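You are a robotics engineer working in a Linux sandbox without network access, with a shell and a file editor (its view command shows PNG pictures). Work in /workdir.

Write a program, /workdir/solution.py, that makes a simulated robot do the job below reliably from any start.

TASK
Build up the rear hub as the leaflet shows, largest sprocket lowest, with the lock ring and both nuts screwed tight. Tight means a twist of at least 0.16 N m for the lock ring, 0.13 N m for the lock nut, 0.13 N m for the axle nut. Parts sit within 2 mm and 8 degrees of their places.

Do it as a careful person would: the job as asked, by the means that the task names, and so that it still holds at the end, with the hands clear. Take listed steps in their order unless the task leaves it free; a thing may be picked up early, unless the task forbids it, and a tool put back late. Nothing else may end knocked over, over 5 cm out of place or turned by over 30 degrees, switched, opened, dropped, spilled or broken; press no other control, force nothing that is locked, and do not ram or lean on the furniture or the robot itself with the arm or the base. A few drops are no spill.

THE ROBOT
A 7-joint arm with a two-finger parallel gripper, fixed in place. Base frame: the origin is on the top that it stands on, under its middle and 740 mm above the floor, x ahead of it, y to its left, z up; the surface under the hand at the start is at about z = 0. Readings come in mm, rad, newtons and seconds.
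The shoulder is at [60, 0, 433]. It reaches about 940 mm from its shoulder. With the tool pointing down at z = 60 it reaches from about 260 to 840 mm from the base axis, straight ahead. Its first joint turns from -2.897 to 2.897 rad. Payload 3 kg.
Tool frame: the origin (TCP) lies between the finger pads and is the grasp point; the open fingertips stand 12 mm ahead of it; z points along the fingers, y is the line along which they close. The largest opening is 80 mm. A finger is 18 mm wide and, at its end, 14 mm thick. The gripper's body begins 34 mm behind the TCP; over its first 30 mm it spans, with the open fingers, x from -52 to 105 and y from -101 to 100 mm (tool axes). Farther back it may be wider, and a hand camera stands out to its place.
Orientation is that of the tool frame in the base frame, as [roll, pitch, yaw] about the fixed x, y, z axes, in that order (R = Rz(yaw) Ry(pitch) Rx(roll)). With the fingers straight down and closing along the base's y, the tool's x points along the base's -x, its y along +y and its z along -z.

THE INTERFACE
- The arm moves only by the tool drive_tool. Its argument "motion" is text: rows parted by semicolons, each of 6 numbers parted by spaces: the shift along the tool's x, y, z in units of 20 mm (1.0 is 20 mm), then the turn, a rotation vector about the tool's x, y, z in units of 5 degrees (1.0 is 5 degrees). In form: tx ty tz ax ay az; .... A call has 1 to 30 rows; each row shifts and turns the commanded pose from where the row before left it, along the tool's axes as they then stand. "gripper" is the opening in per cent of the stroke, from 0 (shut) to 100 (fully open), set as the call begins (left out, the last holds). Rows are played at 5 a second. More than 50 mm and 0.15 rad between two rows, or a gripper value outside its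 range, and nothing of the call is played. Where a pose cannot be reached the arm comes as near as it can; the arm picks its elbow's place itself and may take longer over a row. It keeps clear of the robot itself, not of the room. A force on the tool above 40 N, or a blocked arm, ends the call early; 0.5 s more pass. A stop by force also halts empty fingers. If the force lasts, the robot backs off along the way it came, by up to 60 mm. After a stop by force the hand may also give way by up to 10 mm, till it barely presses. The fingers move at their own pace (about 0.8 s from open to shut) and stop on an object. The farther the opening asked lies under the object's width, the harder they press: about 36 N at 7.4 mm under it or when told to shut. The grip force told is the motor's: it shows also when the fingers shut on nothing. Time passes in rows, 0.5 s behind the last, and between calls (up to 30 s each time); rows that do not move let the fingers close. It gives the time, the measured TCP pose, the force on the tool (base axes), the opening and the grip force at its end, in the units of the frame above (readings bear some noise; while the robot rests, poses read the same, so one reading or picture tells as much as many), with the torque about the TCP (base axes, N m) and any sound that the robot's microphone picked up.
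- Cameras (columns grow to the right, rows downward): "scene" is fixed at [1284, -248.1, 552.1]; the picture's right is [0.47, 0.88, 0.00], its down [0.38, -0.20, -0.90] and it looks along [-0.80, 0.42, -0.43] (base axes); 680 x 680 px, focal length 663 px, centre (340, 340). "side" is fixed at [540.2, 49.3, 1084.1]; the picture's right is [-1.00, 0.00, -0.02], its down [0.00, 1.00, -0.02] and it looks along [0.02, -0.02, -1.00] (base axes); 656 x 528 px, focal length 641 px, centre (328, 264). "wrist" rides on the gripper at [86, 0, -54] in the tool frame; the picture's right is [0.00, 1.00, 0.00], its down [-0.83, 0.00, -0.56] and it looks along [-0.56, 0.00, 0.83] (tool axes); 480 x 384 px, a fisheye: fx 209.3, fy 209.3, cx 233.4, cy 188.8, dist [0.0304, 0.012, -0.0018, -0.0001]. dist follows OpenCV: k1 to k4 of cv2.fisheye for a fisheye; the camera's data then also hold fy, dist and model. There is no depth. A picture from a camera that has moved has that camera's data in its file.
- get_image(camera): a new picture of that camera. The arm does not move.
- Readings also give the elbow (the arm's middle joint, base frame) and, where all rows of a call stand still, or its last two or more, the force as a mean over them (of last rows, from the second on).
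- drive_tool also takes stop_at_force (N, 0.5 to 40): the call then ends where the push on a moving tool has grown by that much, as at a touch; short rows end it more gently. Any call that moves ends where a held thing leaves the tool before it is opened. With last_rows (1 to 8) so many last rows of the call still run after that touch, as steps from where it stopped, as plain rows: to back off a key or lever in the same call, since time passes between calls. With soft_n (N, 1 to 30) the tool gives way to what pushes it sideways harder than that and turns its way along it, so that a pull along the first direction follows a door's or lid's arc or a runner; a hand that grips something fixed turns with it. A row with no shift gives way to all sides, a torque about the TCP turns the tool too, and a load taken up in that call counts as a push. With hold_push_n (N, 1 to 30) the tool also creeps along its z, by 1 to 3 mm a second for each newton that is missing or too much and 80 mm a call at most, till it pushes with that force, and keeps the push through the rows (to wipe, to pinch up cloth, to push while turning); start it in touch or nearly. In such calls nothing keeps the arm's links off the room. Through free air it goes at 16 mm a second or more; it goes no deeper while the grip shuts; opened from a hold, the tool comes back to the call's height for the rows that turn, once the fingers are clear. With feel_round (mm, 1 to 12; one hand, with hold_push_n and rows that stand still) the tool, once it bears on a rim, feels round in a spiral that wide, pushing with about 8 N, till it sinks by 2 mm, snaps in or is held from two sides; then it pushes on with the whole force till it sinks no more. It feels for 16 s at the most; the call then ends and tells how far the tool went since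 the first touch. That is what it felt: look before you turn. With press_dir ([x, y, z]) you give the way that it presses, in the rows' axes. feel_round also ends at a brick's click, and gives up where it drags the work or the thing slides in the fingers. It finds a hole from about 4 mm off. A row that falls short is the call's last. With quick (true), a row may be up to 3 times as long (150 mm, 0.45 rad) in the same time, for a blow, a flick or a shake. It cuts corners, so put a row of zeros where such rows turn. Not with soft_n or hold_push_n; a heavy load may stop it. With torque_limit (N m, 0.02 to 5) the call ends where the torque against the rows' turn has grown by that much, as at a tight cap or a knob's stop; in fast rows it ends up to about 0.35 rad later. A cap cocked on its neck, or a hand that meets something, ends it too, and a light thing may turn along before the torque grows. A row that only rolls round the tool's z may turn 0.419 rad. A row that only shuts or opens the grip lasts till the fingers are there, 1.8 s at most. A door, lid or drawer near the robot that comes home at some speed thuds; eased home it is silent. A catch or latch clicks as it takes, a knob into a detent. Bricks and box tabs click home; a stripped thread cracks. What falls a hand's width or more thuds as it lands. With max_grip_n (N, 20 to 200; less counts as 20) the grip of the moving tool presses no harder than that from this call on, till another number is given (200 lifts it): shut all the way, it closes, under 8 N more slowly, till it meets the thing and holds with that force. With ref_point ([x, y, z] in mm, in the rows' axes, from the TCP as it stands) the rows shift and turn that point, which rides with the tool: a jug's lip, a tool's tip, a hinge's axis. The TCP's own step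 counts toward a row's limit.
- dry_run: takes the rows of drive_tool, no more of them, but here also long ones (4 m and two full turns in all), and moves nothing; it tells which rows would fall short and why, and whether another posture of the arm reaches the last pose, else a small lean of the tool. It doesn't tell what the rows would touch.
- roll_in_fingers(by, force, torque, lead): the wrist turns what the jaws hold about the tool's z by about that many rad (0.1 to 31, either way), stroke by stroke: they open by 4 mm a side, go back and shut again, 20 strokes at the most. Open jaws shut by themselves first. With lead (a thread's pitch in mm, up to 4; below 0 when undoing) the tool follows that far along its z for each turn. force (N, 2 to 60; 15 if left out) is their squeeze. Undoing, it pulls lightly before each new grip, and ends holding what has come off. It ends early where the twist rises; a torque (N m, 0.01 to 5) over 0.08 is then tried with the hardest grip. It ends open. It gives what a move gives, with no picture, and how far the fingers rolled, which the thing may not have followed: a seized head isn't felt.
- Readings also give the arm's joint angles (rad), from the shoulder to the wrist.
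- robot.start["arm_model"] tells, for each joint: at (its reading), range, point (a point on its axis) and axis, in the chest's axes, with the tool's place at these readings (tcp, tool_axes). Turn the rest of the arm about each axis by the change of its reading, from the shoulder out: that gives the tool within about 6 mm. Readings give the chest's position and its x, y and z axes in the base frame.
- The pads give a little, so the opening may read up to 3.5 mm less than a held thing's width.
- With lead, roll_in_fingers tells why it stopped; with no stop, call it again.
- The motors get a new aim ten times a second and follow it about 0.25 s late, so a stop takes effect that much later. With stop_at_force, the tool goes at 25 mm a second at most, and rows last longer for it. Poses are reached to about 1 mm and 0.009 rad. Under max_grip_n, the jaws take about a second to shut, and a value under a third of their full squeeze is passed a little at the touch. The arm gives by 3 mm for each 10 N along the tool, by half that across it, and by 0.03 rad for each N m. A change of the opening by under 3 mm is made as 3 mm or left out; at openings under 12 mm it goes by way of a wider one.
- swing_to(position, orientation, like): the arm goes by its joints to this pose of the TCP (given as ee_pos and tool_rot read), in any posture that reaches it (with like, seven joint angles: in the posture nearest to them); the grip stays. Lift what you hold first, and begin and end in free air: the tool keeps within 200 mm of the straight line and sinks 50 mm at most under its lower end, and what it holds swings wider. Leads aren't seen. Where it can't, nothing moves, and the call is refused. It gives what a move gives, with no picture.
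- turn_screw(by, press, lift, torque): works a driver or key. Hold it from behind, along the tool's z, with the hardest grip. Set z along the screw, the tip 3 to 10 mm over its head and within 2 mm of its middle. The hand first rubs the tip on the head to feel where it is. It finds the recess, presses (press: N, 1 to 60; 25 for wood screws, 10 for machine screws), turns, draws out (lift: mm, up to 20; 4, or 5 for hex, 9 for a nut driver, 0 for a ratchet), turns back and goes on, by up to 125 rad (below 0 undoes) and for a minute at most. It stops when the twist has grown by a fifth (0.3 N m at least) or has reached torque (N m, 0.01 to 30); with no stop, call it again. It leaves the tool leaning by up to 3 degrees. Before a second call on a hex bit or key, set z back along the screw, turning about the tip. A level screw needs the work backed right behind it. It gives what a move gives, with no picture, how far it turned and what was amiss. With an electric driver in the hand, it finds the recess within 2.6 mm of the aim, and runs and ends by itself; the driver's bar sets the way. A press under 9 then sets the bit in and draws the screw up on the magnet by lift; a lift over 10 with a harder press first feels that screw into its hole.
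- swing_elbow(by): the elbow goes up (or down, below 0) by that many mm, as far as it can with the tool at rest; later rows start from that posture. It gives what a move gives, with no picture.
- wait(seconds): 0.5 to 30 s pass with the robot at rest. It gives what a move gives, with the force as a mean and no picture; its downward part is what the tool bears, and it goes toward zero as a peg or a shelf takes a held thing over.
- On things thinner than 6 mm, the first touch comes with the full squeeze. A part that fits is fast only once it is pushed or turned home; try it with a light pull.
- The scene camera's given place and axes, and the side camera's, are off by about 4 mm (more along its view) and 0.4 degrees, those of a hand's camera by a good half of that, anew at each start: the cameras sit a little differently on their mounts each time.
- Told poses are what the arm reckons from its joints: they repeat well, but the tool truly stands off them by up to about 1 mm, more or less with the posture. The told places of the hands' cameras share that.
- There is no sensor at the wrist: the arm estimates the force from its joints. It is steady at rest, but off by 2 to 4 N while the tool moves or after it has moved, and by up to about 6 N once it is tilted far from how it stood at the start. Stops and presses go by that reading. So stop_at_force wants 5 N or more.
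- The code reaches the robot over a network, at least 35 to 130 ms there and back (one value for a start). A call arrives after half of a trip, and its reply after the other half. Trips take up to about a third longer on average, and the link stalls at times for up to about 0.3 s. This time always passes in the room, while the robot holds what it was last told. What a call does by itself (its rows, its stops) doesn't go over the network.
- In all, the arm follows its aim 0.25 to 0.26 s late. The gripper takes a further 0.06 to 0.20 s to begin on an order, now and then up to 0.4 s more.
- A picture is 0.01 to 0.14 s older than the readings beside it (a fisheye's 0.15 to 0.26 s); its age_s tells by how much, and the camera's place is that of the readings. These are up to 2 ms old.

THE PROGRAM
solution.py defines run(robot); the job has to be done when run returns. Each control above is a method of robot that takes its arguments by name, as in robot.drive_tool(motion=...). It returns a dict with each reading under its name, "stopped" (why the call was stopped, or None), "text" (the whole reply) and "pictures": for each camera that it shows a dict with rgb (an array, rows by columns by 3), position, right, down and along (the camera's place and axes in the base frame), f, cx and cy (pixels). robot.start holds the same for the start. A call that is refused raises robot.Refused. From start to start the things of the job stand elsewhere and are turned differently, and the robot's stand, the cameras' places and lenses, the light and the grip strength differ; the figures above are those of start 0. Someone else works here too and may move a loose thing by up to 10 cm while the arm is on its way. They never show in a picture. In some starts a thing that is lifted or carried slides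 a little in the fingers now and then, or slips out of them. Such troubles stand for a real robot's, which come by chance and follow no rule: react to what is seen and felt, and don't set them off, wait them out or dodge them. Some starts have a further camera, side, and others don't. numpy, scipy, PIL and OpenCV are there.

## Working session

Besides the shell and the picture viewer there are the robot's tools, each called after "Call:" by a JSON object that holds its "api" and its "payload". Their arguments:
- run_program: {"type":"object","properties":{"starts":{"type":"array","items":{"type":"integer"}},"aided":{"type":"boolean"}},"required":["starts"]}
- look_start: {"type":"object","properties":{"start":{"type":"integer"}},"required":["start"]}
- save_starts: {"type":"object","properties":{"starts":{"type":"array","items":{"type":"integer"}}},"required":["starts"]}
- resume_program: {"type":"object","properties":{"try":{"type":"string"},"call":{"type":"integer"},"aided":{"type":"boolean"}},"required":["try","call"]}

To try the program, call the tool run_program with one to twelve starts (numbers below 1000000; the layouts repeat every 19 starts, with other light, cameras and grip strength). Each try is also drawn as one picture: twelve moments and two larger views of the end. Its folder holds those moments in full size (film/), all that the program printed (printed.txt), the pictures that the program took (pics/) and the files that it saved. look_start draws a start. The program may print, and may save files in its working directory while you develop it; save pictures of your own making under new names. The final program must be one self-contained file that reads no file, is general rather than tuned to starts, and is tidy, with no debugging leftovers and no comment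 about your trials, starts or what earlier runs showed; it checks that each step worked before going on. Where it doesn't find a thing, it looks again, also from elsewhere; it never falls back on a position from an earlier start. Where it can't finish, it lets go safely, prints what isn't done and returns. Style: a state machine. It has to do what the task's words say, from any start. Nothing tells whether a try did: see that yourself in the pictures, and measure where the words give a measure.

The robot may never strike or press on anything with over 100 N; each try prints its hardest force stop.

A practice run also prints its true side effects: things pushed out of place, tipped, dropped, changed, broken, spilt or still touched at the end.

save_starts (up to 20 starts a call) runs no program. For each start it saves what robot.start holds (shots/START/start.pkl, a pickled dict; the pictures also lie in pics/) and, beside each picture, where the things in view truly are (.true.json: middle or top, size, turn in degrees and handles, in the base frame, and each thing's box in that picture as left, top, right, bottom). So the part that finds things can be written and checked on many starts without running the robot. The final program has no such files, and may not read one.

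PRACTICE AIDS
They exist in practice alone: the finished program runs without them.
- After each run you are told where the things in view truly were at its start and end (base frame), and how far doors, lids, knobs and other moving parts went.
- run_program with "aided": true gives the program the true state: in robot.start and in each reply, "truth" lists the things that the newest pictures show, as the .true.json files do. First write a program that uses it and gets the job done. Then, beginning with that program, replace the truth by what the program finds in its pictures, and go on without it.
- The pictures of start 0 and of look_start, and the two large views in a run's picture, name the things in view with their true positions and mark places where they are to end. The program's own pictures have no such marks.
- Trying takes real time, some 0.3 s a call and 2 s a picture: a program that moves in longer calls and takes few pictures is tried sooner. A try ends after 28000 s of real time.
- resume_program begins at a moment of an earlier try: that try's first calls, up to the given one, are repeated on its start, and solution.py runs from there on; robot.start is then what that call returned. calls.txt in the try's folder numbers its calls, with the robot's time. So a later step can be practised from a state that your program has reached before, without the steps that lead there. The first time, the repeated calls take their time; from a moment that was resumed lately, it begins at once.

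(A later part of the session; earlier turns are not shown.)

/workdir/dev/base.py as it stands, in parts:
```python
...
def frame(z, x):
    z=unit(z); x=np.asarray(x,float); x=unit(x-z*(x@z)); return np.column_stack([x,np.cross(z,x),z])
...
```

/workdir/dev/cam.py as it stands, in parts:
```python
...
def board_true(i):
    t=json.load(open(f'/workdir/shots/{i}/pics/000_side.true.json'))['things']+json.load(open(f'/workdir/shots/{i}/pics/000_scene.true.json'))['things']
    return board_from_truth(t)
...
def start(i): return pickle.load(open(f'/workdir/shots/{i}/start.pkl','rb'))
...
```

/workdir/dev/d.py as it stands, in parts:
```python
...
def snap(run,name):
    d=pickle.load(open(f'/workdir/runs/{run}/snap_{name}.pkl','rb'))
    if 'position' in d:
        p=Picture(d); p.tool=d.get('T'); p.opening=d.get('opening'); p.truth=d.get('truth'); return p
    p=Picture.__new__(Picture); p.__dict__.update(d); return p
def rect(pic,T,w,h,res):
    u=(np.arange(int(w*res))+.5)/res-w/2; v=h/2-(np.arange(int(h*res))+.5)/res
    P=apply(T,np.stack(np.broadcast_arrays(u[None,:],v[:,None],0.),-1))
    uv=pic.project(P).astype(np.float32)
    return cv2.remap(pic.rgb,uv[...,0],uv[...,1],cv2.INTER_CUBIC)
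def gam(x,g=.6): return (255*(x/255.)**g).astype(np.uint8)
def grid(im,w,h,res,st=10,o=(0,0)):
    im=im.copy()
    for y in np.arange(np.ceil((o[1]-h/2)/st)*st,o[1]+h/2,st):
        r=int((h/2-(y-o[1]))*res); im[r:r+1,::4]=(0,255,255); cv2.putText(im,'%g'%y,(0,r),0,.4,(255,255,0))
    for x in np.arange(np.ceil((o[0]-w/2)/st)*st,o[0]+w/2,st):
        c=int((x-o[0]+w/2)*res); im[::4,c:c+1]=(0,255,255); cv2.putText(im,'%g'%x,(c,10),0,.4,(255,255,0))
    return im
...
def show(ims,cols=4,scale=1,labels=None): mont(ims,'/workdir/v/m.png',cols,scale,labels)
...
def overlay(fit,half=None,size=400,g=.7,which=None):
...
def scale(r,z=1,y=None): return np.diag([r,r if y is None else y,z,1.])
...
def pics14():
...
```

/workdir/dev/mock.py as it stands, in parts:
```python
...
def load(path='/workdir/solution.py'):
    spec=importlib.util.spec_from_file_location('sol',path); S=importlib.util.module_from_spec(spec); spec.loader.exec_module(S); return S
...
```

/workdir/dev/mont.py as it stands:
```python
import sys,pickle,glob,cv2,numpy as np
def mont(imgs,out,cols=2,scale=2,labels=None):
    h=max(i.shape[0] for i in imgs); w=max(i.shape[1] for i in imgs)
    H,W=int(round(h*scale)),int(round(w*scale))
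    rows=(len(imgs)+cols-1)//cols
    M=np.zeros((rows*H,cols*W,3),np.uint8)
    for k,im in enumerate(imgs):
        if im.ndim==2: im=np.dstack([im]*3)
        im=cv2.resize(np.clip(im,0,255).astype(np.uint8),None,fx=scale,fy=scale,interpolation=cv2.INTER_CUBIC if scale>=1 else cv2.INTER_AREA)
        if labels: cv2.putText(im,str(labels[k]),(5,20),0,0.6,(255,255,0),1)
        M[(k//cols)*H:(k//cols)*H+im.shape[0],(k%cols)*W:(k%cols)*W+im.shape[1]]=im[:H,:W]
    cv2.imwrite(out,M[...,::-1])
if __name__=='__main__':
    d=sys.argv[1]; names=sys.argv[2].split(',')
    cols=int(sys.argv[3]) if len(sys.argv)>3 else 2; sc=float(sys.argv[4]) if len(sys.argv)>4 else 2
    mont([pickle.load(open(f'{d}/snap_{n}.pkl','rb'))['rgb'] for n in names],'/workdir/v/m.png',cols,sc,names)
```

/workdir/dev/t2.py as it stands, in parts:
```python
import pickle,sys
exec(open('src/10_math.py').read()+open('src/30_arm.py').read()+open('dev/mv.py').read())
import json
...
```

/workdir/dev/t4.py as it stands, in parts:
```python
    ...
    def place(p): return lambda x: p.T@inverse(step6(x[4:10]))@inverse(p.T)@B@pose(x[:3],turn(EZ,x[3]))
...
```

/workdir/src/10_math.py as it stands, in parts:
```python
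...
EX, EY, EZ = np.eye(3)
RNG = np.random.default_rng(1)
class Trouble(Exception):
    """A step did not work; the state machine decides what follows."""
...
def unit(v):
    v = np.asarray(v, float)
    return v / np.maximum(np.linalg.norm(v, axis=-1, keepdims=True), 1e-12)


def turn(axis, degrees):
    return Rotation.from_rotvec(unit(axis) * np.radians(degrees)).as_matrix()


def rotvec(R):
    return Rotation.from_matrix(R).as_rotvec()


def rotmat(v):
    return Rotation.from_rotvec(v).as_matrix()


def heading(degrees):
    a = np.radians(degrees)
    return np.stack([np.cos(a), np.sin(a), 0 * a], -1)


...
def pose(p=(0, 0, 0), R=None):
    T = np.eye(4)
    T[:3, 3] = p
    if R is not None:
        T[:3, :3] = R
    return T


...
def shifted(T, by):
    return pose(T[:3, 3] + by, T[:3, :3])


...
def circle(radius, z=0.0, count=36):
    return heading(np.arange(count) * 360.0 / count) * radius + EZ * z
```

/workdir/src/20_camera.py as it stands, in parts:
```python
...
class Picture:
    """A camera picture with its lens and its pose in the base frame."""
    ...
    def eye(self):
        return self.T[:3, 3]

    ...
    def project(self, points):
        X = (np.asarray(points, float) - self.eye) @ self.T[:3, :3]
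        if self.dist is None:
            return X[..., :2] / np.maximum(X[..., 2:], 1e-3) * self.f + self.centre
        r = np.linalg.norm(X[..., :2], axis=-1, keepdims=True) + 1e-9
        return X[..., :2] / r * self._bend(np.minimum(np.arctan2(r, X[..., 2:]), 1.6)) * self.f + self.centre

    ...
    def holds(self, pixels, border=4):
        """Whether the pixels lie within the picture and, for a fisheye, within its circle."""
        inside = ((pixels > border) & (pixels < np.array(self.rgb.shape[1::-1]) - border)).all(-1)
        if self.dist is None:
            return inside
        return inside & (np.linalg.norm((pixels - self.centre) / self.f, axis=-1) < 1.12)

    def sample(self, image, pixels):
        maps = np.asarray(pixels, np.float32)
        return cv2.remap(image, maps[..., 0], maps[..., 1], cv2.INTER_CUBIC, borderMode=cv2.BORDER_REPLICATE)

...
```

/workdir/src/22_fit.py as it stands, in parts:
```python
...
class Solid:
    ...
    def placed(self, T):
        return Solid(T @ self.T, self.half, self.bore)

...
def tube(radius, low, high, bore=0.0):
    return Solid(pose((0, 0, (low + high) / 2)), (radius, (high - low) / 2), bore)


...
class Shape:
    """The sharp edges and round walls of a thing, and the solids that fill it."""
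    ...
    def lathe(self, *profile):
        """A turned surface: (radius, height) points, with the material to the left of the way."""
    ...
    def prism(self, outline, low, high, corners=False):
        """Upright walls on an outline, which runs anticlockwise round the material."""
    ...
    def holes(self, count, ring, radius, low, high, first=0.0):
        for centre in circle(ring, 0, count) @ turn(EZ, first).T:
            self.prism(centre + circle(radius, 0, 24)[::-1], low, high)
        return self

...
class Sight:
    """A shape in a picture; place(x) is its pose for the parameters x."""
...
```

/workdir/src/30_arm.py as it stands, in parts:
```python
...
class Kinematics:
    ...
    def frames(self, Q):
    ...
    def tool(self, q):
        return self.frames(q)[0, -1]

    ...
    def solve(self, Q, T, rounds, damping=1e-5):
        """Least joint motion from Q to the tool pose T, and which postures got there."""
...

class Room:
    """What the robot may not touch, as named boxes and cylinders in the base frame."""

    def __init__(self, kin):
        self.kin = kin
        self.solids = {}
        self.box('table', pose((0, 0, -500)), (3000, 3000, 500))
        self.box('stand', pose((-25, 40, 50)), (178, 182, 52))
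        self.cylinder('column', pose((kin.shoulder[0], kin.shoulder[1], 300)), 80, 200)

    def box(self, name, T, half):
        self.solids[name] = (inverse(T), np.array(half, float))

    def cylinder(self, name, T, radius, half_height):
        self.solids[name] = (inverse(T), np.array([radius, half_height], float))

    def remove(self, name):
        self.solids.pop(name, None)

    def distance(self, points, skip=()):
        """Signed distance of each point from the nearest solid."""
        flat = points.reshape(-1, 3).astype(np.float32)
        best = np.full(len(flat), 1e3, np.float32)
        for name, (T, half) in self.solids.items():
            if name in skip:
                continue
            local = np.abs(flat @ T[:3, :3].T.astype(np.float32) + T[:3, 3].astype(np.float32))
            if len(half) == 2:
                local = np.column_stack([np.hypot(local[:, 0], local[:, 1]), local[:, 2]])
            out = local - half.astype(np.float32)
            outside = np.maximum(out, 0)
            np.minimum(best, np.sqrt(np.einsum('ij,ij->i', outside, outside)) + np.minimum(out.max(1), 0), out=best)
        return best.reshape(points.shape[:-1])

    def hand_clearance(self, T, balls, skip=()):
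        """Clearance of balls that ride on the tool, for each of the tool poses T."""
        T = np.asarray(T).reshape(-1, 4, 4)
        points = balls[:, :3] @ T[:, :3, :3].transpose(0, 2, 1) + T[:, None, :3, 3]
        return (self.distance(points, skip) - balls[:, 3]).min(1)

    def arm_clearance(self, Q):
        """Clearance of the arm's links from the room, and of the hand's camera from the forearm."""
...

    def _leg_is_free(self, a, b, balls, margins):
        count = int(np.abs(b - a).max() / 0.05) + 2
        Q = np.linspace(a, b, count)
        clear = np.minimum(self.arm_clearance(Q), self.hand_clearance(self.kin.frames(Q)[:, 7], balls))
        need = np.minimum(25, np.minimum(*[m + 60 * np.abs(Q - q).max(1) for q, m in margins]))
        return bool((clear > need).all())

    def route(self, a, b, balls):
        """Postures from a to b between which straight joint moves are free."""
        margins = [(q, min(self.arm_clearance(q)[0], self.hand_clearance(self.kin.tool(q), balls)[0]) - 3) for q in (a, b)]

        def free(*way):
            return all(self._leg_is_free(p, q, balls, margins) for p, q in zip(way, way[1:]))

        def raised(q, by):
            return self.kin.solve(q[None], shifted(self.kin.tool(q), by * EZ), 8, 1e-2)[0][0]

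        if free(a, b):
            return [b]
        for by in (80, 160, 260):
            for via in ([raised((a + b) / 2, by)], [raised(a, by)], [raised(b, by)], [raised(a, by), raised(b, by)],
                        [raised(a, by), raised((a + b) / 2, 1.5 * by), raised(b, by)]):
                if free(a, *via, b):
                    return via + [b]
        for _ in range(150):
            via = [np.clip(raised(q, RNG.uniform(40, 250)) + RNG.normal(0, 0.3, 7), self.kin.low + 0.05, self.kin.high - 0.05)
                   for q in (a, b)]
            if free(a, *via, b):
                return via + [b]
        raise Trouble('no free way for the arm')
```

View /workdir/v/m.png

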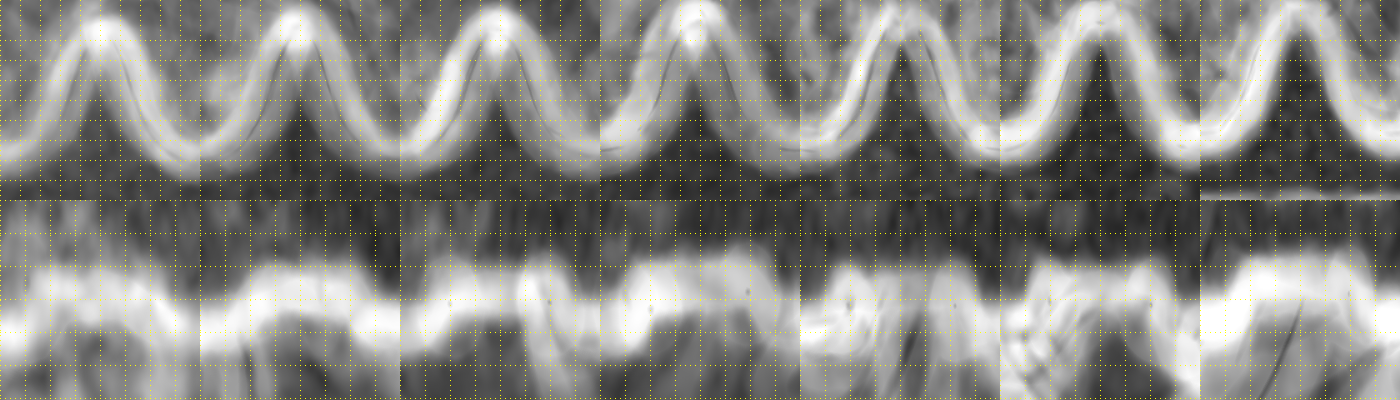

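```bash
cd /workdir; cat > dev/t8.py <<'E'
exec(open('/workdir/dev/d.py').read())
import json
for t in json.load(open('/workdir/shots/14/pics/000_side.true.json'))['things']: print(t['name'][:14],t['size'],t['foot_top_z'],end='; ')
print()
P,B=pics14()
def tune(name,make,dims,at,sp=.3,yaw=0,views=None,bl=()):
    views=views or [name+'_t',name+'_s']; dims=np.array(dims,float); x=None
    def ev(d,x,search=0):
        S=make(*d); return Fit([Sight(P[v],S,lambda u:B@pose(np.add(at,u[:3]),turn(EZ,yaw+u[3])),bl) for v in views],[1.5,1.5,1,10],x=x,search=search,rounds=1,most=400)
    f=ev(dims,None,2000); x=f.x
    for step in (.5,.25,.12):
        for rep in range(2):
            for i in range(len(dims)):
                c=[(ev(dims+np.eye(len(dims))[i]*k*step,x).score,k) for k in (-1,0,1)]
                dims[i]+=max(c)[1]*step
            f=ev(dims,x); x=f.x
    print(name,dims,np.add(at,x[:3]),yaw+x[3],'%.2f'%f.score); return overlay(f,size=260)
def hexa(af): return circle(af/np.sqrt(3),0,6)
ims=[]
ims+=tune('ring',lambda R,ri,h,rs,H: Shape(tube(R,H-h,H,ri),tube(rs,0,H,ri)).lathe((ri,H/2),(ri,0),(rs,0),(rs,H-h),(R,H-h),(R,H),(ri,H),(ri,H/2)),[20,11.5,6,15,12],(116,-53,9))
ims+=tune('seal',lambda R,ri,h,rt,H: Shape(tube(R,0,h,ri),tube(rt,0,H,ri)).lathe((ri,H/2),(ri,0),(R,0),(R,h),(rt,H),(ri,H),(ri,H/2)),[13.5,5.3,5,9,8],(185,-75,9))
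ims+=tune('sleeve',lambda R,ri,H: Shape(tube(R,0,H,ri)).lathe((ri,H/2),(ri,0),(R,0),(R,H),(ri,H),(ri,H/2)),[8.2,5.3,11],(213,-35,9))
ims+=tune('anut',lambda af,ri,H: Shape(tube(af/2,0,H,ri)).prism(hexa(af),0,H,True).prism(circle(ri)[::-1],0,H),[16,5,8],(110,-143,9),yaw=15)
ims+=tune('washer',lambda R,ri,H: Shape(tube(R,0,H)).lathe((ri,H/2),(ri,0),(R,0),(R,H),(ri,H),(ri,H/2)),[10.5,5.3,2],(185,-140,19))
ims+=tune('ped',lambda R,ri,H: Shape(tube(R,0,H)).lathe((ri,H/2),(ri,0),(R,0),(R,H),(ri,H),(ri,H/2)),[20.5,17.8,3],(110,3,25))
p=P['ped_x']; ims.append(grid(gam(rect(p,B@pose((268,3,18),turn(EZ,90)@turn(EX,90)),65,65,4),.6),65,65,4,10,(0,18)))
p=P['washer_s']; ims.append(grid(gam(rect(p,B@pose((185,-147,18),turn(EX,90)),26,26,10),.6),26,26,10,5,(0,18)))
show(ims,7)
E
python dev/t8.py
```

```text
spoke guard [124.0, 124.0, 2.0] [4.0, 138.0]; twenty-eight t [117.0, 117.0, 2.0] [4.0, 130.0]; sprocket space [41.0, 41.0, 3.0] [25.0, 28.0]; twenty-four to [100.0, 100.0, 2.0] [5.0, 113.0]; sprocket space [41.0, 41.0, 3.0] [25.0, 28.0]; twenty-one too [88.0, 88.0, 2.0] [5.0, 101.0]; sprocket space [41.0, 41.0, 3.0] [25.0, 28.0]; eighteen tooth [76.0, 76.0, 2.0] [6.0, 88.0]; sprocket space [41.0, 41.0, 3.0] [25.0, 28.0]; sixteen tooth  [68.0, 68.0, 2.0] [6.0, 80.0]; sprocket space [41.0, 41.0, 3.0] [25.0, 28.0]; fourteen tooth [60.0, 60.0, 2.0] [6.0, 72.0]; sprocket space [41.0, 41.0, 3.0] [25.0, 28.0]; twelve tooth s [52.0, 52.0, 2.0] [7.0, 63.0]; dust seal [28.0, 28.0, 8.0] [9.0, 17.0]; axle sleeve [17.0, 17.0, 11.0] [9.0, 20.0]; 
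ring [19.75 11.63  6.62 14.63 12.  ] [117.69 -52.15   8.36] -3.620727738461946 0.72
seal [13.87  5.3   4.75  9.88  7.75] [184.67 -75.48   8.91] 0.18823056834633536 0.73
sleeve [ 8.32  5.55 11.25] [213.06 -34.22   7.78] -1.8295396699909376 0.72
anut [17.37  5.5   7.62] [ 110.39 -142.76    8.07] 15.282618715440789 0.58
washer [10.5   5.3   2.75] [ 186.37 -140.17   20.85] -1.2579882753982445 0.51
ped [20.25 17.55  2.63] [110.28   2.88  25.19] 3.319803256030587 0.82
```

View /workdir/v/m.png

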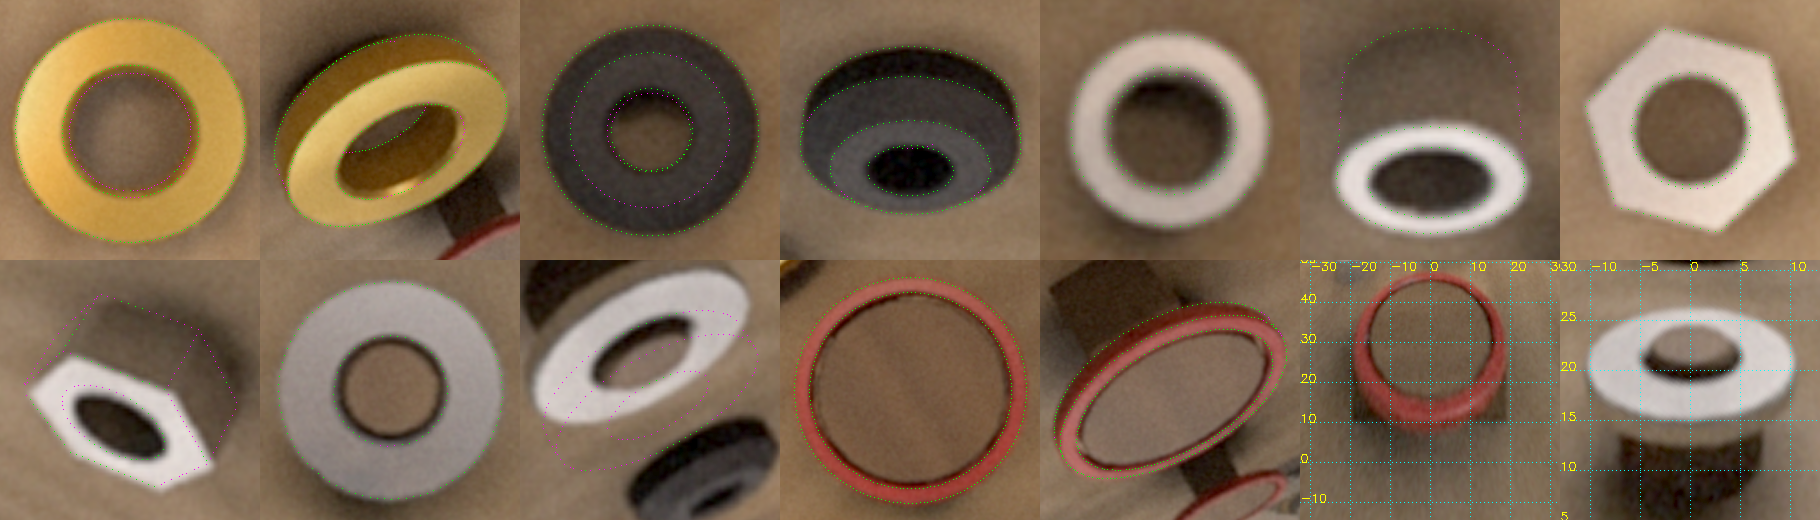

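```bash
cd /workdir; python - <<'E'
s=open('src/30_arm.py').read()
a=s.index('class Room:'); b=s.index('    def hand_clearance')
s=s[:a]+'''class Room:
    """What the robot may not touch: named lists of solids in the base frame."""

    def __init__(self, kin):
        self.kin = kin
        self.things = {
            'table': [box((-3000, -3000, -1000), (3000, 3000, 0))],
            'stand': [box((-203, -142, -2), (153, 222, 102))],
            'column': [tube(80, 100, 500).placed(pose(kin.shoulder * (1, 1, 0)))],
        }

    def solids(self, skip=()):
        return [solid for name, solids in self.things.items() if name not in skip for solid in solids]

    def distance(self, points, skip=()):
        """Signed distance of each point from the nearest solid; beyond 120 mm it is not exact."""
        flat = points.reshape(-1, 3).astype(np.float32)
        best = np.full(len(flat), 1e3, np.float32)
        low, high = flat.min(0), flat.max(0)
        for solid in self.solids(skip):
            centre = solid.T[:3, 3]
            if np.linalg.norm(centre - np.clip(centre, low, high)) < np.linalg.norm(solid.half) + 120:
                np.minimum(best, solid.distance(flat), out=best)
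        return best.reshape(points.shape[:-1])

'''+s[b:]
a=s.index('    def _leg_is_free')
s=s[:a]+'''    def _leg_is_free(self, a, b, balls, margins):
        count = int(np.abs(b - a).max() / 0.05) + 2
        Q = np.linspace(a, b, count)
        clear = np.minimum(self.arm_clearance(Q), self.hand_clearance(self.kin.frames(Q)[:, 7], balls))
        need = np.minimum(25, np.minimum(*[m + 60 * np.abs(Q - q).max(1) for q, m in margins]))
        return bool((clear > need).all())

    def _levelled(self, way):
        """The same way in short legs, with the tool's x axis kept level."""
        out = [way[0]]
        for a, b in zip(way, way[1:]):
            for q in np.linspace(a, b, int(np.abs(b - a).max() / 0.8) + 2)[1:]:
                T = self.kin.tool(q)
                x = unit(T[:3, 0] * (1, 1, 0))
                R = rotmat(np.cross(T[:3, 0], x)) @ T[:3, :3]
                out.append(self.kin.solve(q[None], pose(T[:3, 3], R), 8, 1e-3)[0][0])
        return out[:-1] + [way[-1]]

    def _stays_level(self, way):
        Q = np.concatenate([np.linspace(a, b, 5) for a, b in zip(way, way[1:])])
        return np.abs(self.kin.frames(Q)[:, 7, 2, 0]).max() < 0.2

    def route(self, a, b, balls, level=False):
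        """Postures from a to b between which straight joint moves are free."""
        margins = [(q, min(self.arm_clearance(q)[0], self.hand_clearance(self.kin.tool(q), balls)[0]) - 3) for q in (a, b)]

        def raised(q, by):
            return self.kin.solve(q[None], shifted(self.kin.tool(q), by * EZ), 8, 1e-2)[0][0]

        def detours():
            yield []
            for by in (80, 160, 260):
                up_a, up_middle, up_b = (raised(q, by) for q in (a, (a + b) / 2, b))
                yield from ([up_middle], [up_a], [up_b], [up_a, up_b], [up_a, raised(up_middle, by / 2), up_b])
            for _ in range(120):
                yield [np.clip(raised(q, RNG.uniform(40, 250)) + RNG.normal(0, 0.3, 7), self.kin.low + 0.05, self.kin.high - 0.05)
                       for q in (a, b)]

        for via in detours():
            way = [a] + via + [b]
            if level and not self._stays_level(way):
                way = self._levelled(way)
                if not self._stays_level(way):
                    continue
            if all(self._leg_is_free(p, q, balls, margins) for p, q in zip(way, way[1:])):
                return way[1:]
        raise Trouble('no free way for the arm')
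'''
open('src/30_arm.py','w').write(s)
E
cat > src/25_parts.py <<'E'


# ---------------------------------------------------------------- the kit

BOARD_TOP, RIM, COLLAR, TIP = 8.8, 160.4, 168.5, 210.2
SPLINE = 40.0
STANDING = turn(EX, 90) @ turn(EZ, 5)


def rectangle(x, y):
    return [(-x, -y), (x, -y), (x, y), (-x, y)]


def repeated(count, angles, radii):
    """An outline made of the same few polar points, count times round."""
    around = (np.arange(count)[:, None] * 360.0 / count + angles).ravel()
    return heading(around) * np.tile(radii, count)[:, None]


def ring_shape(bore, *outside):
    """A turned ring: its bore and the (radius, height) points of its outside, from the bottom up."""
    low, high = outside[0][1], outside[-1][1]
    solids = [tube(min(a[0], b[0]), a[1], b[1], bore) for a, b in zip(outside, outside[1:]) if b[1] > a[1]]
    middle = (bore, (low + high) / 2)
    return Shape(*solids).lathe(middle, (bore, low), *outside, (bore, high), middle)


def nut_shape(height):
    shape = Shape(tube(8.5, -height / 2, height / 2, 5.2))
    return shape.prism(circle(9.85, 0, 6), -height / 2, height / 2, True).prism(circle(5.3)[::-1], -height / 2, height / 2)


def sprocket_shape(teeth):
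    pitch = 6.35 / np.sin(np.pi / teeth)
    phase = np.array([-0.4, -0.3, -0.2, -0.12, -0.04, 0.04, 0.12, 0.2, 0.3, 0.4, 0.5])
    rise = np.interp(np.abs(phase), [0.04, 0.12, 0.2, 0.3, 0.4, 0.5], [2.0, 0.9, -0.9, -2.8, -3.7, -3.9])
    shape = Shape().prism(repeated(teeth, phase * 360 / teeth, pitch + rise), -0.9, 0.9)
    shape.prism(repeated(9, [9, 9, 20, 31, 31, 40], [16.4, 17.6, 17.6, 17.6, 16.4, 16.4])[::-1], -0.9, 0.9)
    if teeth > 18:
        shape.holes(9, pitch - 13.9, 4.8, -0.9, 0.9, 20)
    elif teeth == 18:
        shape.holes(9, 25.1, 2.7, -0.9, 0.9, 20)
    return shape, pitch + 1.6


def hub_shape():
    shape = Shape(box((-55, -42, 9), (55, 42, 36)), box((-25.5, -15, 36), (25.5, 15, 52)), tube(13, 52, 120),
                  tube(28.5, 68.5, 71), tube(28.5, 119, 121), tube(22, 121, 126.5), tube(16.2, 126, RIM, 15.1),
                  tube(15.1, 126, 152), tube(8.4, 152, COLLAR), tube(4.7, COLLAR, TIP))
    shape.prism(rectangle(54.6, 41.5), 9.5, 35.7, True).prism(rectangle(25.5, 15), 37, 52, True)
    shape.lathe((0, 70.4), (28.4, 70.4), (28.4, 70.6), (0, 70.6)).holes(18, 25, 1.1, 70.9, 71)
    shape.lathe((0, 120.3), (28.4, 120.3), (28.4, 120.5), (0, 120.5)).holes(18, 25, 1.1, 120.7, 120.8)
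    shape.lathe((16.1, RIM - 1), (16.1, RIM), (15.1, RIM), (15.1, 155)).lathe((17.1, 130), (17.1, 158))
    shape.lathe((8.4, 153), (8.4, COLLAR), (0, COLLAR)).lathe((4.6, COLLAR + 1), (4.6, TIP - 2))
    return shape.lathe((4.0, TIP - 1), (4.0, TIP - 0.3), (0, TIP - 0.3))


class Part:
    """One part of the kit: its seat is the height of its origin on the finished hub."""

    def __init__(self, name, kind, shape, radius, seat, home=None, below=0.9, above=None, **facts):
        self.name, self.kind, self.shape, self.radius, self.seat, self.home = name, kind, shape, radius, seat, home
        self.below, self.above = below, below if above is None else above
        self.solids = shape.solids or [tube(radius, -self.below, self.above, 16.4)]
        self.teeth, self.colour, self.twist = facts.get('teeth'), facts.get('colour'), facts.get('twist')
        self.pose = None


def kit():
    """The parts in the leaflet's order; home is the pose of a part's holder on the board."""
    guard = Shape().prism(circle(62, 0, 120), -1, 1).prism(circle(17.7, 0, 60)[::-1], -1, 1).holes(12, 43.5, 5, -1, 1)
    parts = [Part('spoke guard', 'plate', guard, 62, 128.0, pose((-175, 95, 71), STANDING), 1.0)]
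    slots = ((28, -205, 45), (24, -140, -2), (21, -225, -42), (18, -130, -78), (16, -225, -110), (14, -130, -145), (12, -215, -160))
    for i, (teeth, x, y) in enumerate(slots):
        shape, radius = sprocket_shape(teeth)
        parts.append(Part('%d tooth sprocket' % teeth, 'plate' if radius > 39 else 'cog', shape, radius, 129.9 + 4.95 * i,
                          pose((x, y, 9 + radius), STANDING), teeth=teeth))
        if i < 6:
            parts.append(Part('spacer %d' % (i + 1), 'spacer', ring_shape(17.7, (20.4, -1.5), (20.4, 1.5)), 20.5,
                              132.4 + 4.95 * i, pose((110 + 75 * (i % 3), 78 - 75 * (i // 3), 26.5)), 1.5))
    lock_ring = ring_shape(11.6, (14.7, -8.7), (14.7, -3.3), (19.8, -3.3), (19.8, 3.3))
    seal = ring_shape(5.3, (13.9, -2.4), (13.9, 2.4), (9.9, 5.5))
    return parts + [
        Part('lock ring', 'ring', lock_ring, 20.0, 163.8, None, 8.7, 3.3, colour='gold', twist=0.16),
        Part('dust seal', 'ring', seal, 14.0, 170.9, None, 2.4, 5.5, colour='black'),
        Part('axle sleeve', 'ring', ring_shape(5.5, (8.35, -5.5), (8.35, 5.5)), 8.4, 182.0, None, 5.5, colour='silver'),
        Part('lock nut', 'nut', nut_shape(6), 8.5, 190.5, None, 3.0, colour='black', twist=0.13),
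        Part('washer', 'ring', ring_shape(5.3, (10.5, -1), (10.5, 1)), 10.5, 194.5, pose((185, -140, 21)), 1.0, colour='silver'),
        Part('axle nut', 'nut', nut_shape(8), 8.5, 199.5, None, 4.0, colour='silver', twist=0.13)]


def furniture(parts):
    """The solids that stand fast with the board, in its frame."""
    solids = [box((-300, -180, 0), (300, 120, BOARD_TOP)), box((-2000, 560, -500), (2000, 760, 1500)),
              box((-230, -15, -170), (230, 115, 170)).placed(pose((240, 240, 135), turn(EX, -28)))]
    for part in parts:
        if part.home is not None:
            foot = pose(part.home[:3, 3] * (1, 1, 0))
            if part.kind == 'spacer':
                solids.append(box((-8, -19, 0), (8, 19, 25)).placed(foot))
            elif part.kind == 'ring':
                solids.append(tube(7, 0, 20).placed(foot))
            else:
                half = max(26, 0.55 * part.radius + 2)
                solids += [box((-half, y, 0), (half, y + 5.5, 24)).placed(foot) for y in (-7, 1.5)]
    return solids
E
cat > dev/t9.py <<'E'
exec(open('/workdir/dev/d.py').read())
P,B=pics14(); parts=kit()
g=parts[0]; ims=[]
for run,n in (('009_start4','p0'),('009_start6','p0'),('010_start14','f62')):
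    p=snap(run,n); T=p.B@g.home
    f=Fit([Sight(p,g.shape,lambda u:T@pose(u[:3],turn(EZ,u[3])))],[2,2,2,10],search=5000); print(f.x,f.score); ims+=overlay(f)
    Tp=f.sights[0].place(f.x)
    for hs in (4.4,4.7,5,5.3):
        h=Fit([Sight(p,Shape().holes(12,43.5,hs,-1,1),lambda u:Tp@pose((0,0,0),turn(EZ,u[1]))@scale(1+u[0]/43.5))],[2,8],search=2000); print('[%.1f: %.2f %.1f %.2f]'%(hs,43.5+h.x[0],h.x[1],h.score),end='')
    h=Fit([Sight(p,Shape().prism(circle(17.7,0,60)[::-1],-1,1),lambda u:Tp@scale(1+u[0]/17.7))],[1],search=200); print('bore',17.7+h.x[0])
p=P['f30']; ims.append(grid(gam(rect(p,B@pose((-130,-152,30),turn(EX,90)),80,80,5),.6),80,80,5,10,(0,30)))
show(ims,4)
E
python dev/t9.py
```

```text
[-0.01 -0.   -2.34  0.  ] 0.6005033283153182
[4.4: 44.69 -0.8 0.38][4.7: 44.48 -0.4 0.46][5.0: 44.12 -0.0 0.59][5.3: 43.99 0.1 0.71]bore 17.526474824335406
[-0.81  0.78 -0.34  0.44] 0.562233464042405
[4.4: 44.53 -0.7 0.36][4.7: 44.26 -0.4 0.44][5.0: 43.93 -0.1 0.57][5.3: 43.82 0.1 0.66]bore 17.42275995313126
[-0.98 -2.35 -0.25  0.  ] 0.48952198573852435
[4.4: 44.66 0.1 0.29][4.7: 44.34 0.1 0.36][5.0: 43.92 0.1 0.47][5.3: 43.80 0.1 0.53]bore 17.316575691382543
```

View /workdir/v/m.png

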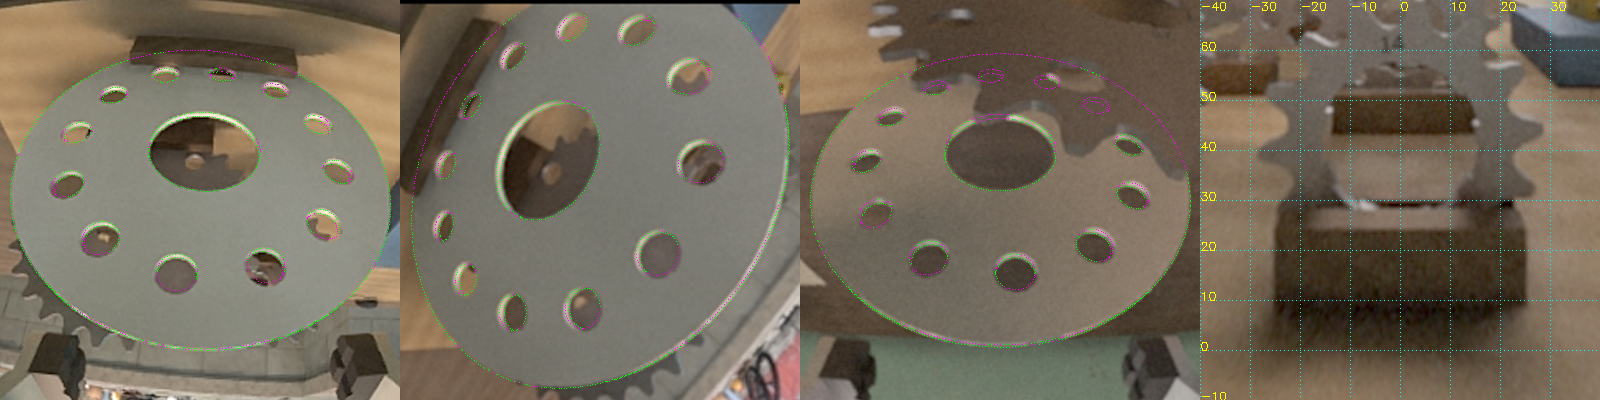

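```bash
cd /workdir; sed -i 's/circle(17.7, 0, 60)\[::-1\], -1, 1).holes(12, 43.5, 5, -1, 1)/circle(17.6, 0, 60)[::-1], -1, 1).holes(12, 44, 5.4, -1, 1)/; s/half = max(26, 0.55 \* part.radius + 2)/half = max(25, 0.55 * part.radius)/; s/box((-half, y, 0), (half, y + 5.5, 24))/box((-half, y, 0), (half, y + 5.5, 25))/' src/25_parts.py
cat > src/27_find.py <<'E'


# ---------------------------------------------------------------- finding things

def nudge(x):
    """A small change of pose: shifts in mm, then turns in degrees, about x, y and z."""
    return pose(x[:3], rotmat(np.radians(x[3:6])))


def tints(rgb):
    """How much redder than green, and how much greener than blue, each pixel is (-1 to 1)."""
    r, g, b = np.moveaxis(np.asarray(rgb, np.float32) + 6, -1, 0)
    return (r - g) / (r + g), (g - b) / (g + b)


def top_view(picture, points):
    """The picture's colours at a grid of points, and where it shows them."""
    pixels = picture.project(points)
    shown = picture.holds(pixels) & ((points - picture.eye) @ picture.T[:3, 2] > 0)
    return picture.sample(picture.rgb, np.where(shown[..., None], pixels, 0)), shown


def disc_filter(image, radius, hole=0.0):
    span = np.arange(-int(radius) - 1, int(radius) + 2)
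    r = np.hypot(*np.meshgrid(span, span))
    kernel = np.clip(radius - r + 0.5, 0, 1) * (np.clip(r - hole + 0.5, 0, 1) if hole else 1)
    return cv2.filter2D(image.astype(np.float32), -1, (kernel / kernel.sum()).astype(np.float32))


def find_board(picture, parts):
    """(score, pose) of the board, from the six red spacers and the hub's blue block."""
    cell = 3.0
    grid = np.stack(np.meshgrid(np.arange(-500, 1100, cell), np.arange(-1000, 1000, cell), [27.0]), -1)[:, :, 0]
    rgb, shown = top_view(picture, grid)
    rg, gb = tints(rgb)
    red = np.clip(rg - gb, -0.1, 0.35) * shown
    ring = disc_filter(red, 22 / cell, 16 / cell) - np.maximum(disc_filter(red, 11 / cell), disc_filter(red, 36 / cell, 29 / cell))
    ring = ndimage.maximum_filter(np.clip(ring / 0.15, 0, 1), 3)
    blue = disc_filter(np.clip((-rg - 2 * gb) / 0.15, 0, 1) * (gb < 0.02) * shown, 45 / cell)
    spots = np.array([part.home[:3, 3] for part in parts if part.kind == 'spacer'])
    rows, columns = np.nonzero(blue > 0.1)
    best = (0.0, None)
    for yaw in np.arange(0, 360, 1.5) if len(rows) else ():
        steps = np.round(spots @ turn(EZ, yaw).T / cell).astype(int)
        score = 3 * blue[rows, columns] + sum(ring[(rows + dy) % len(ring), (columns + dx) % ring.shape[1]] for dx, dy, _ in steps)
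        i = score.argmax()
        if score[i] > best[0]:
            best = (score[i], pose(grid[rows[i], columns[i]] * (1, 1, 0), turn(EZ, yaw)))
    return best
E
cat > dev/t10.py <<'E'
exec(open('/workdir/dev/d.py').read())
import cam,time
parts=kit()
for i in cam.IDS:
    st=cam.start(i); o,R=cam.board_true(i); out=[]
    for c in ('scene','side','wrist'):
        t=time.time(); s,B=find_board(Picture(st['pictures'][c]),parts)
        out.append('%s %.1f %s'%(c,s,'-' if B is None else '%5.0f %5.0f %4.0f'%(*(B[:2,3]-o[:2]),np.degrees(rotvec(R.T@B[:3,:3])[2]))))
    print(i,' | '.join(out))
print(time.time()-t)
E
python dev/t10.py
```

```text
0 scene 8.1     3     8    0 | side 7.2    -6    -4    0 | wrist 3.7    -9     8   -2
1 scene 8.0     9    -4    3 | side 7.5     0     2    0 | wrist 6.6    -3     2    0
2 scene 8.2    -3     2    0 | side 6.3    -9     5    0 | wrist 7.3    -6     5   -2
3 scene 8.4     0    -7    0 | side 7.7    -3     5   -2 | wrist 5.1    -6    -1    0
4 scene 7.5    12    -8   -2 | side 7.3     6     7    3 | wrist 5.7    -9    -5   -2
5 scene 8.0    20    -6   -3 | side 6.7    -1    -0   -0 | wrist 7.9    -7    -0   -0
6 scene 7.4    10    -2   -2 | side 7.3    -8     1   -2 | wrist 5.7    -2     4    1
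7 scene 7.5   -12   -12   -0 | side 6.9     3    -6   -0 | wrist 5.6    -9   -12   -3
8 scene 6.1    -2    -8   -3 | side 7.5    -5     4   -0 | wrist 7.6    -8    -5   -2
9 scene 8.1     3   -16    5 | side 7.4     3    -7    2 | wrist 7.0    -3    -1    0
10 scene 7.2    -6    25    5 | side 7.3     9    13   -0 | wrist 7.7    -6     4    3
11 scene 7.8   -18    10    5 | side 7.9    -0     4   -2 | wrist 6.7    -0    -2   -2
12 scene 8.2     8    15    4 | side 7.8    11     3   -0 | wrist 8.0    -7     3    1
13 scene 8.3     8     9    4 | side 7.5     5     3    3 | wrist 5.7    -4    -0   -2
14 scene 8.2     0   -16    5 | side 7.4    -6    -1    0 | wrist 5.3    -9     2   -2
15 scene 8.1     9   -22    5 | side 7.5     0    -4    3 | wrist 6.7    -6    -4    0
16 scene 7.9    21   -18   -3 | side 7.5    -0    -9   -3 | wrist 2.2    -9    12  170
17 scene 8.2    -7     1   -1 | side 7.6     5    -5   -0 | wrist 6.3   -10    -2   -1
18 scene 7.3   -18   -22    3 | side 7.5     0    11   -3 | wrist 5.2    -6    -7    0
19 scene 8.3   -12   -10    5 | side 7.6    -3   -10    2 | wrist 4.8    -9    -7    0
20 scene 8.0     6    -4   -2 | side 7.5    -3   -10    0 | wrist 5.8    -9    -7    0
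21 scene 8.2     0   -16    3 | side 7.3     0     2    0 | wrist 4.8    -3    -4    0
22 scene 8.2    -6   -10    5 | side 7.5     3    14   -3 | wrist 5.8    -3    -4    0
23 scene 7.5    18   -18   -2 | side 7.5     0     6    3 | wrist 5.9     3     6    2
24 scene 8.2     5     6    4 | side 7.7    -7    -0   -0 | wrist 7.7    -7    -3   -2
25 scene 7.7     7    19    3 | side 7.3    -2    -2   -2 | wrist 5.2     4     7    1
26 scene 7.2    15    -9   -3 | side 7.5     6    -3   -0 | wrist 6.9    -9     0   -0
27 scene 6.9    13    -8    2 | side 7.3    -2    -2   -0 | wrist 5.5   -11    -5   -2
28 scene 8.0     6     5    0 | side 7.5     0    -7    2 | wrist 4.9    -6     5   -2
38 scene 8.2     9   -10    3 | side 7.6     6    -7    3 | wrist 5.6    -9     5   -2
57 scene 8.2    15     2    0 | side 7.4     3    -7    3 | wrist 6.8    -6     2    0
1000 scene 7.8     8    -3   -0 | side 7.5     5    -6   -3 | wrist 6.2    -4     0   -0
1001 scene 6.7    -1    -6   -2 | side 5.3    -1    -0   -0 | wrist 7.5    -4     3   -0
1002 scene 8.1     6    -1    2 | side 7.4     9    -7    2 | wrist 6.0    -9    -1    0
1003 scene 8.4     3     2    0 | side 7.4    -6     2   -2 | wrist 6.8    -3    -1    0
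50001 scene 7.8     8    12   -0 | side 7.5    -4     6    1 | wrist 7.5    -1     6    1
50002 scene 6.7    -1    -0    2 | side 7.5     5     6    3 | wrist 6.9    -7    -3   -2
777777 scene 7.4   -16    -3   -0 | side 7.5     2     6    1 | wrist 6.3    -4    -3   -2
999999 scene 7.6    -9    10    3 | side 7.4    -6     7    3 | wrist 6.4     3    -8   -2
0.32262730598449707
```

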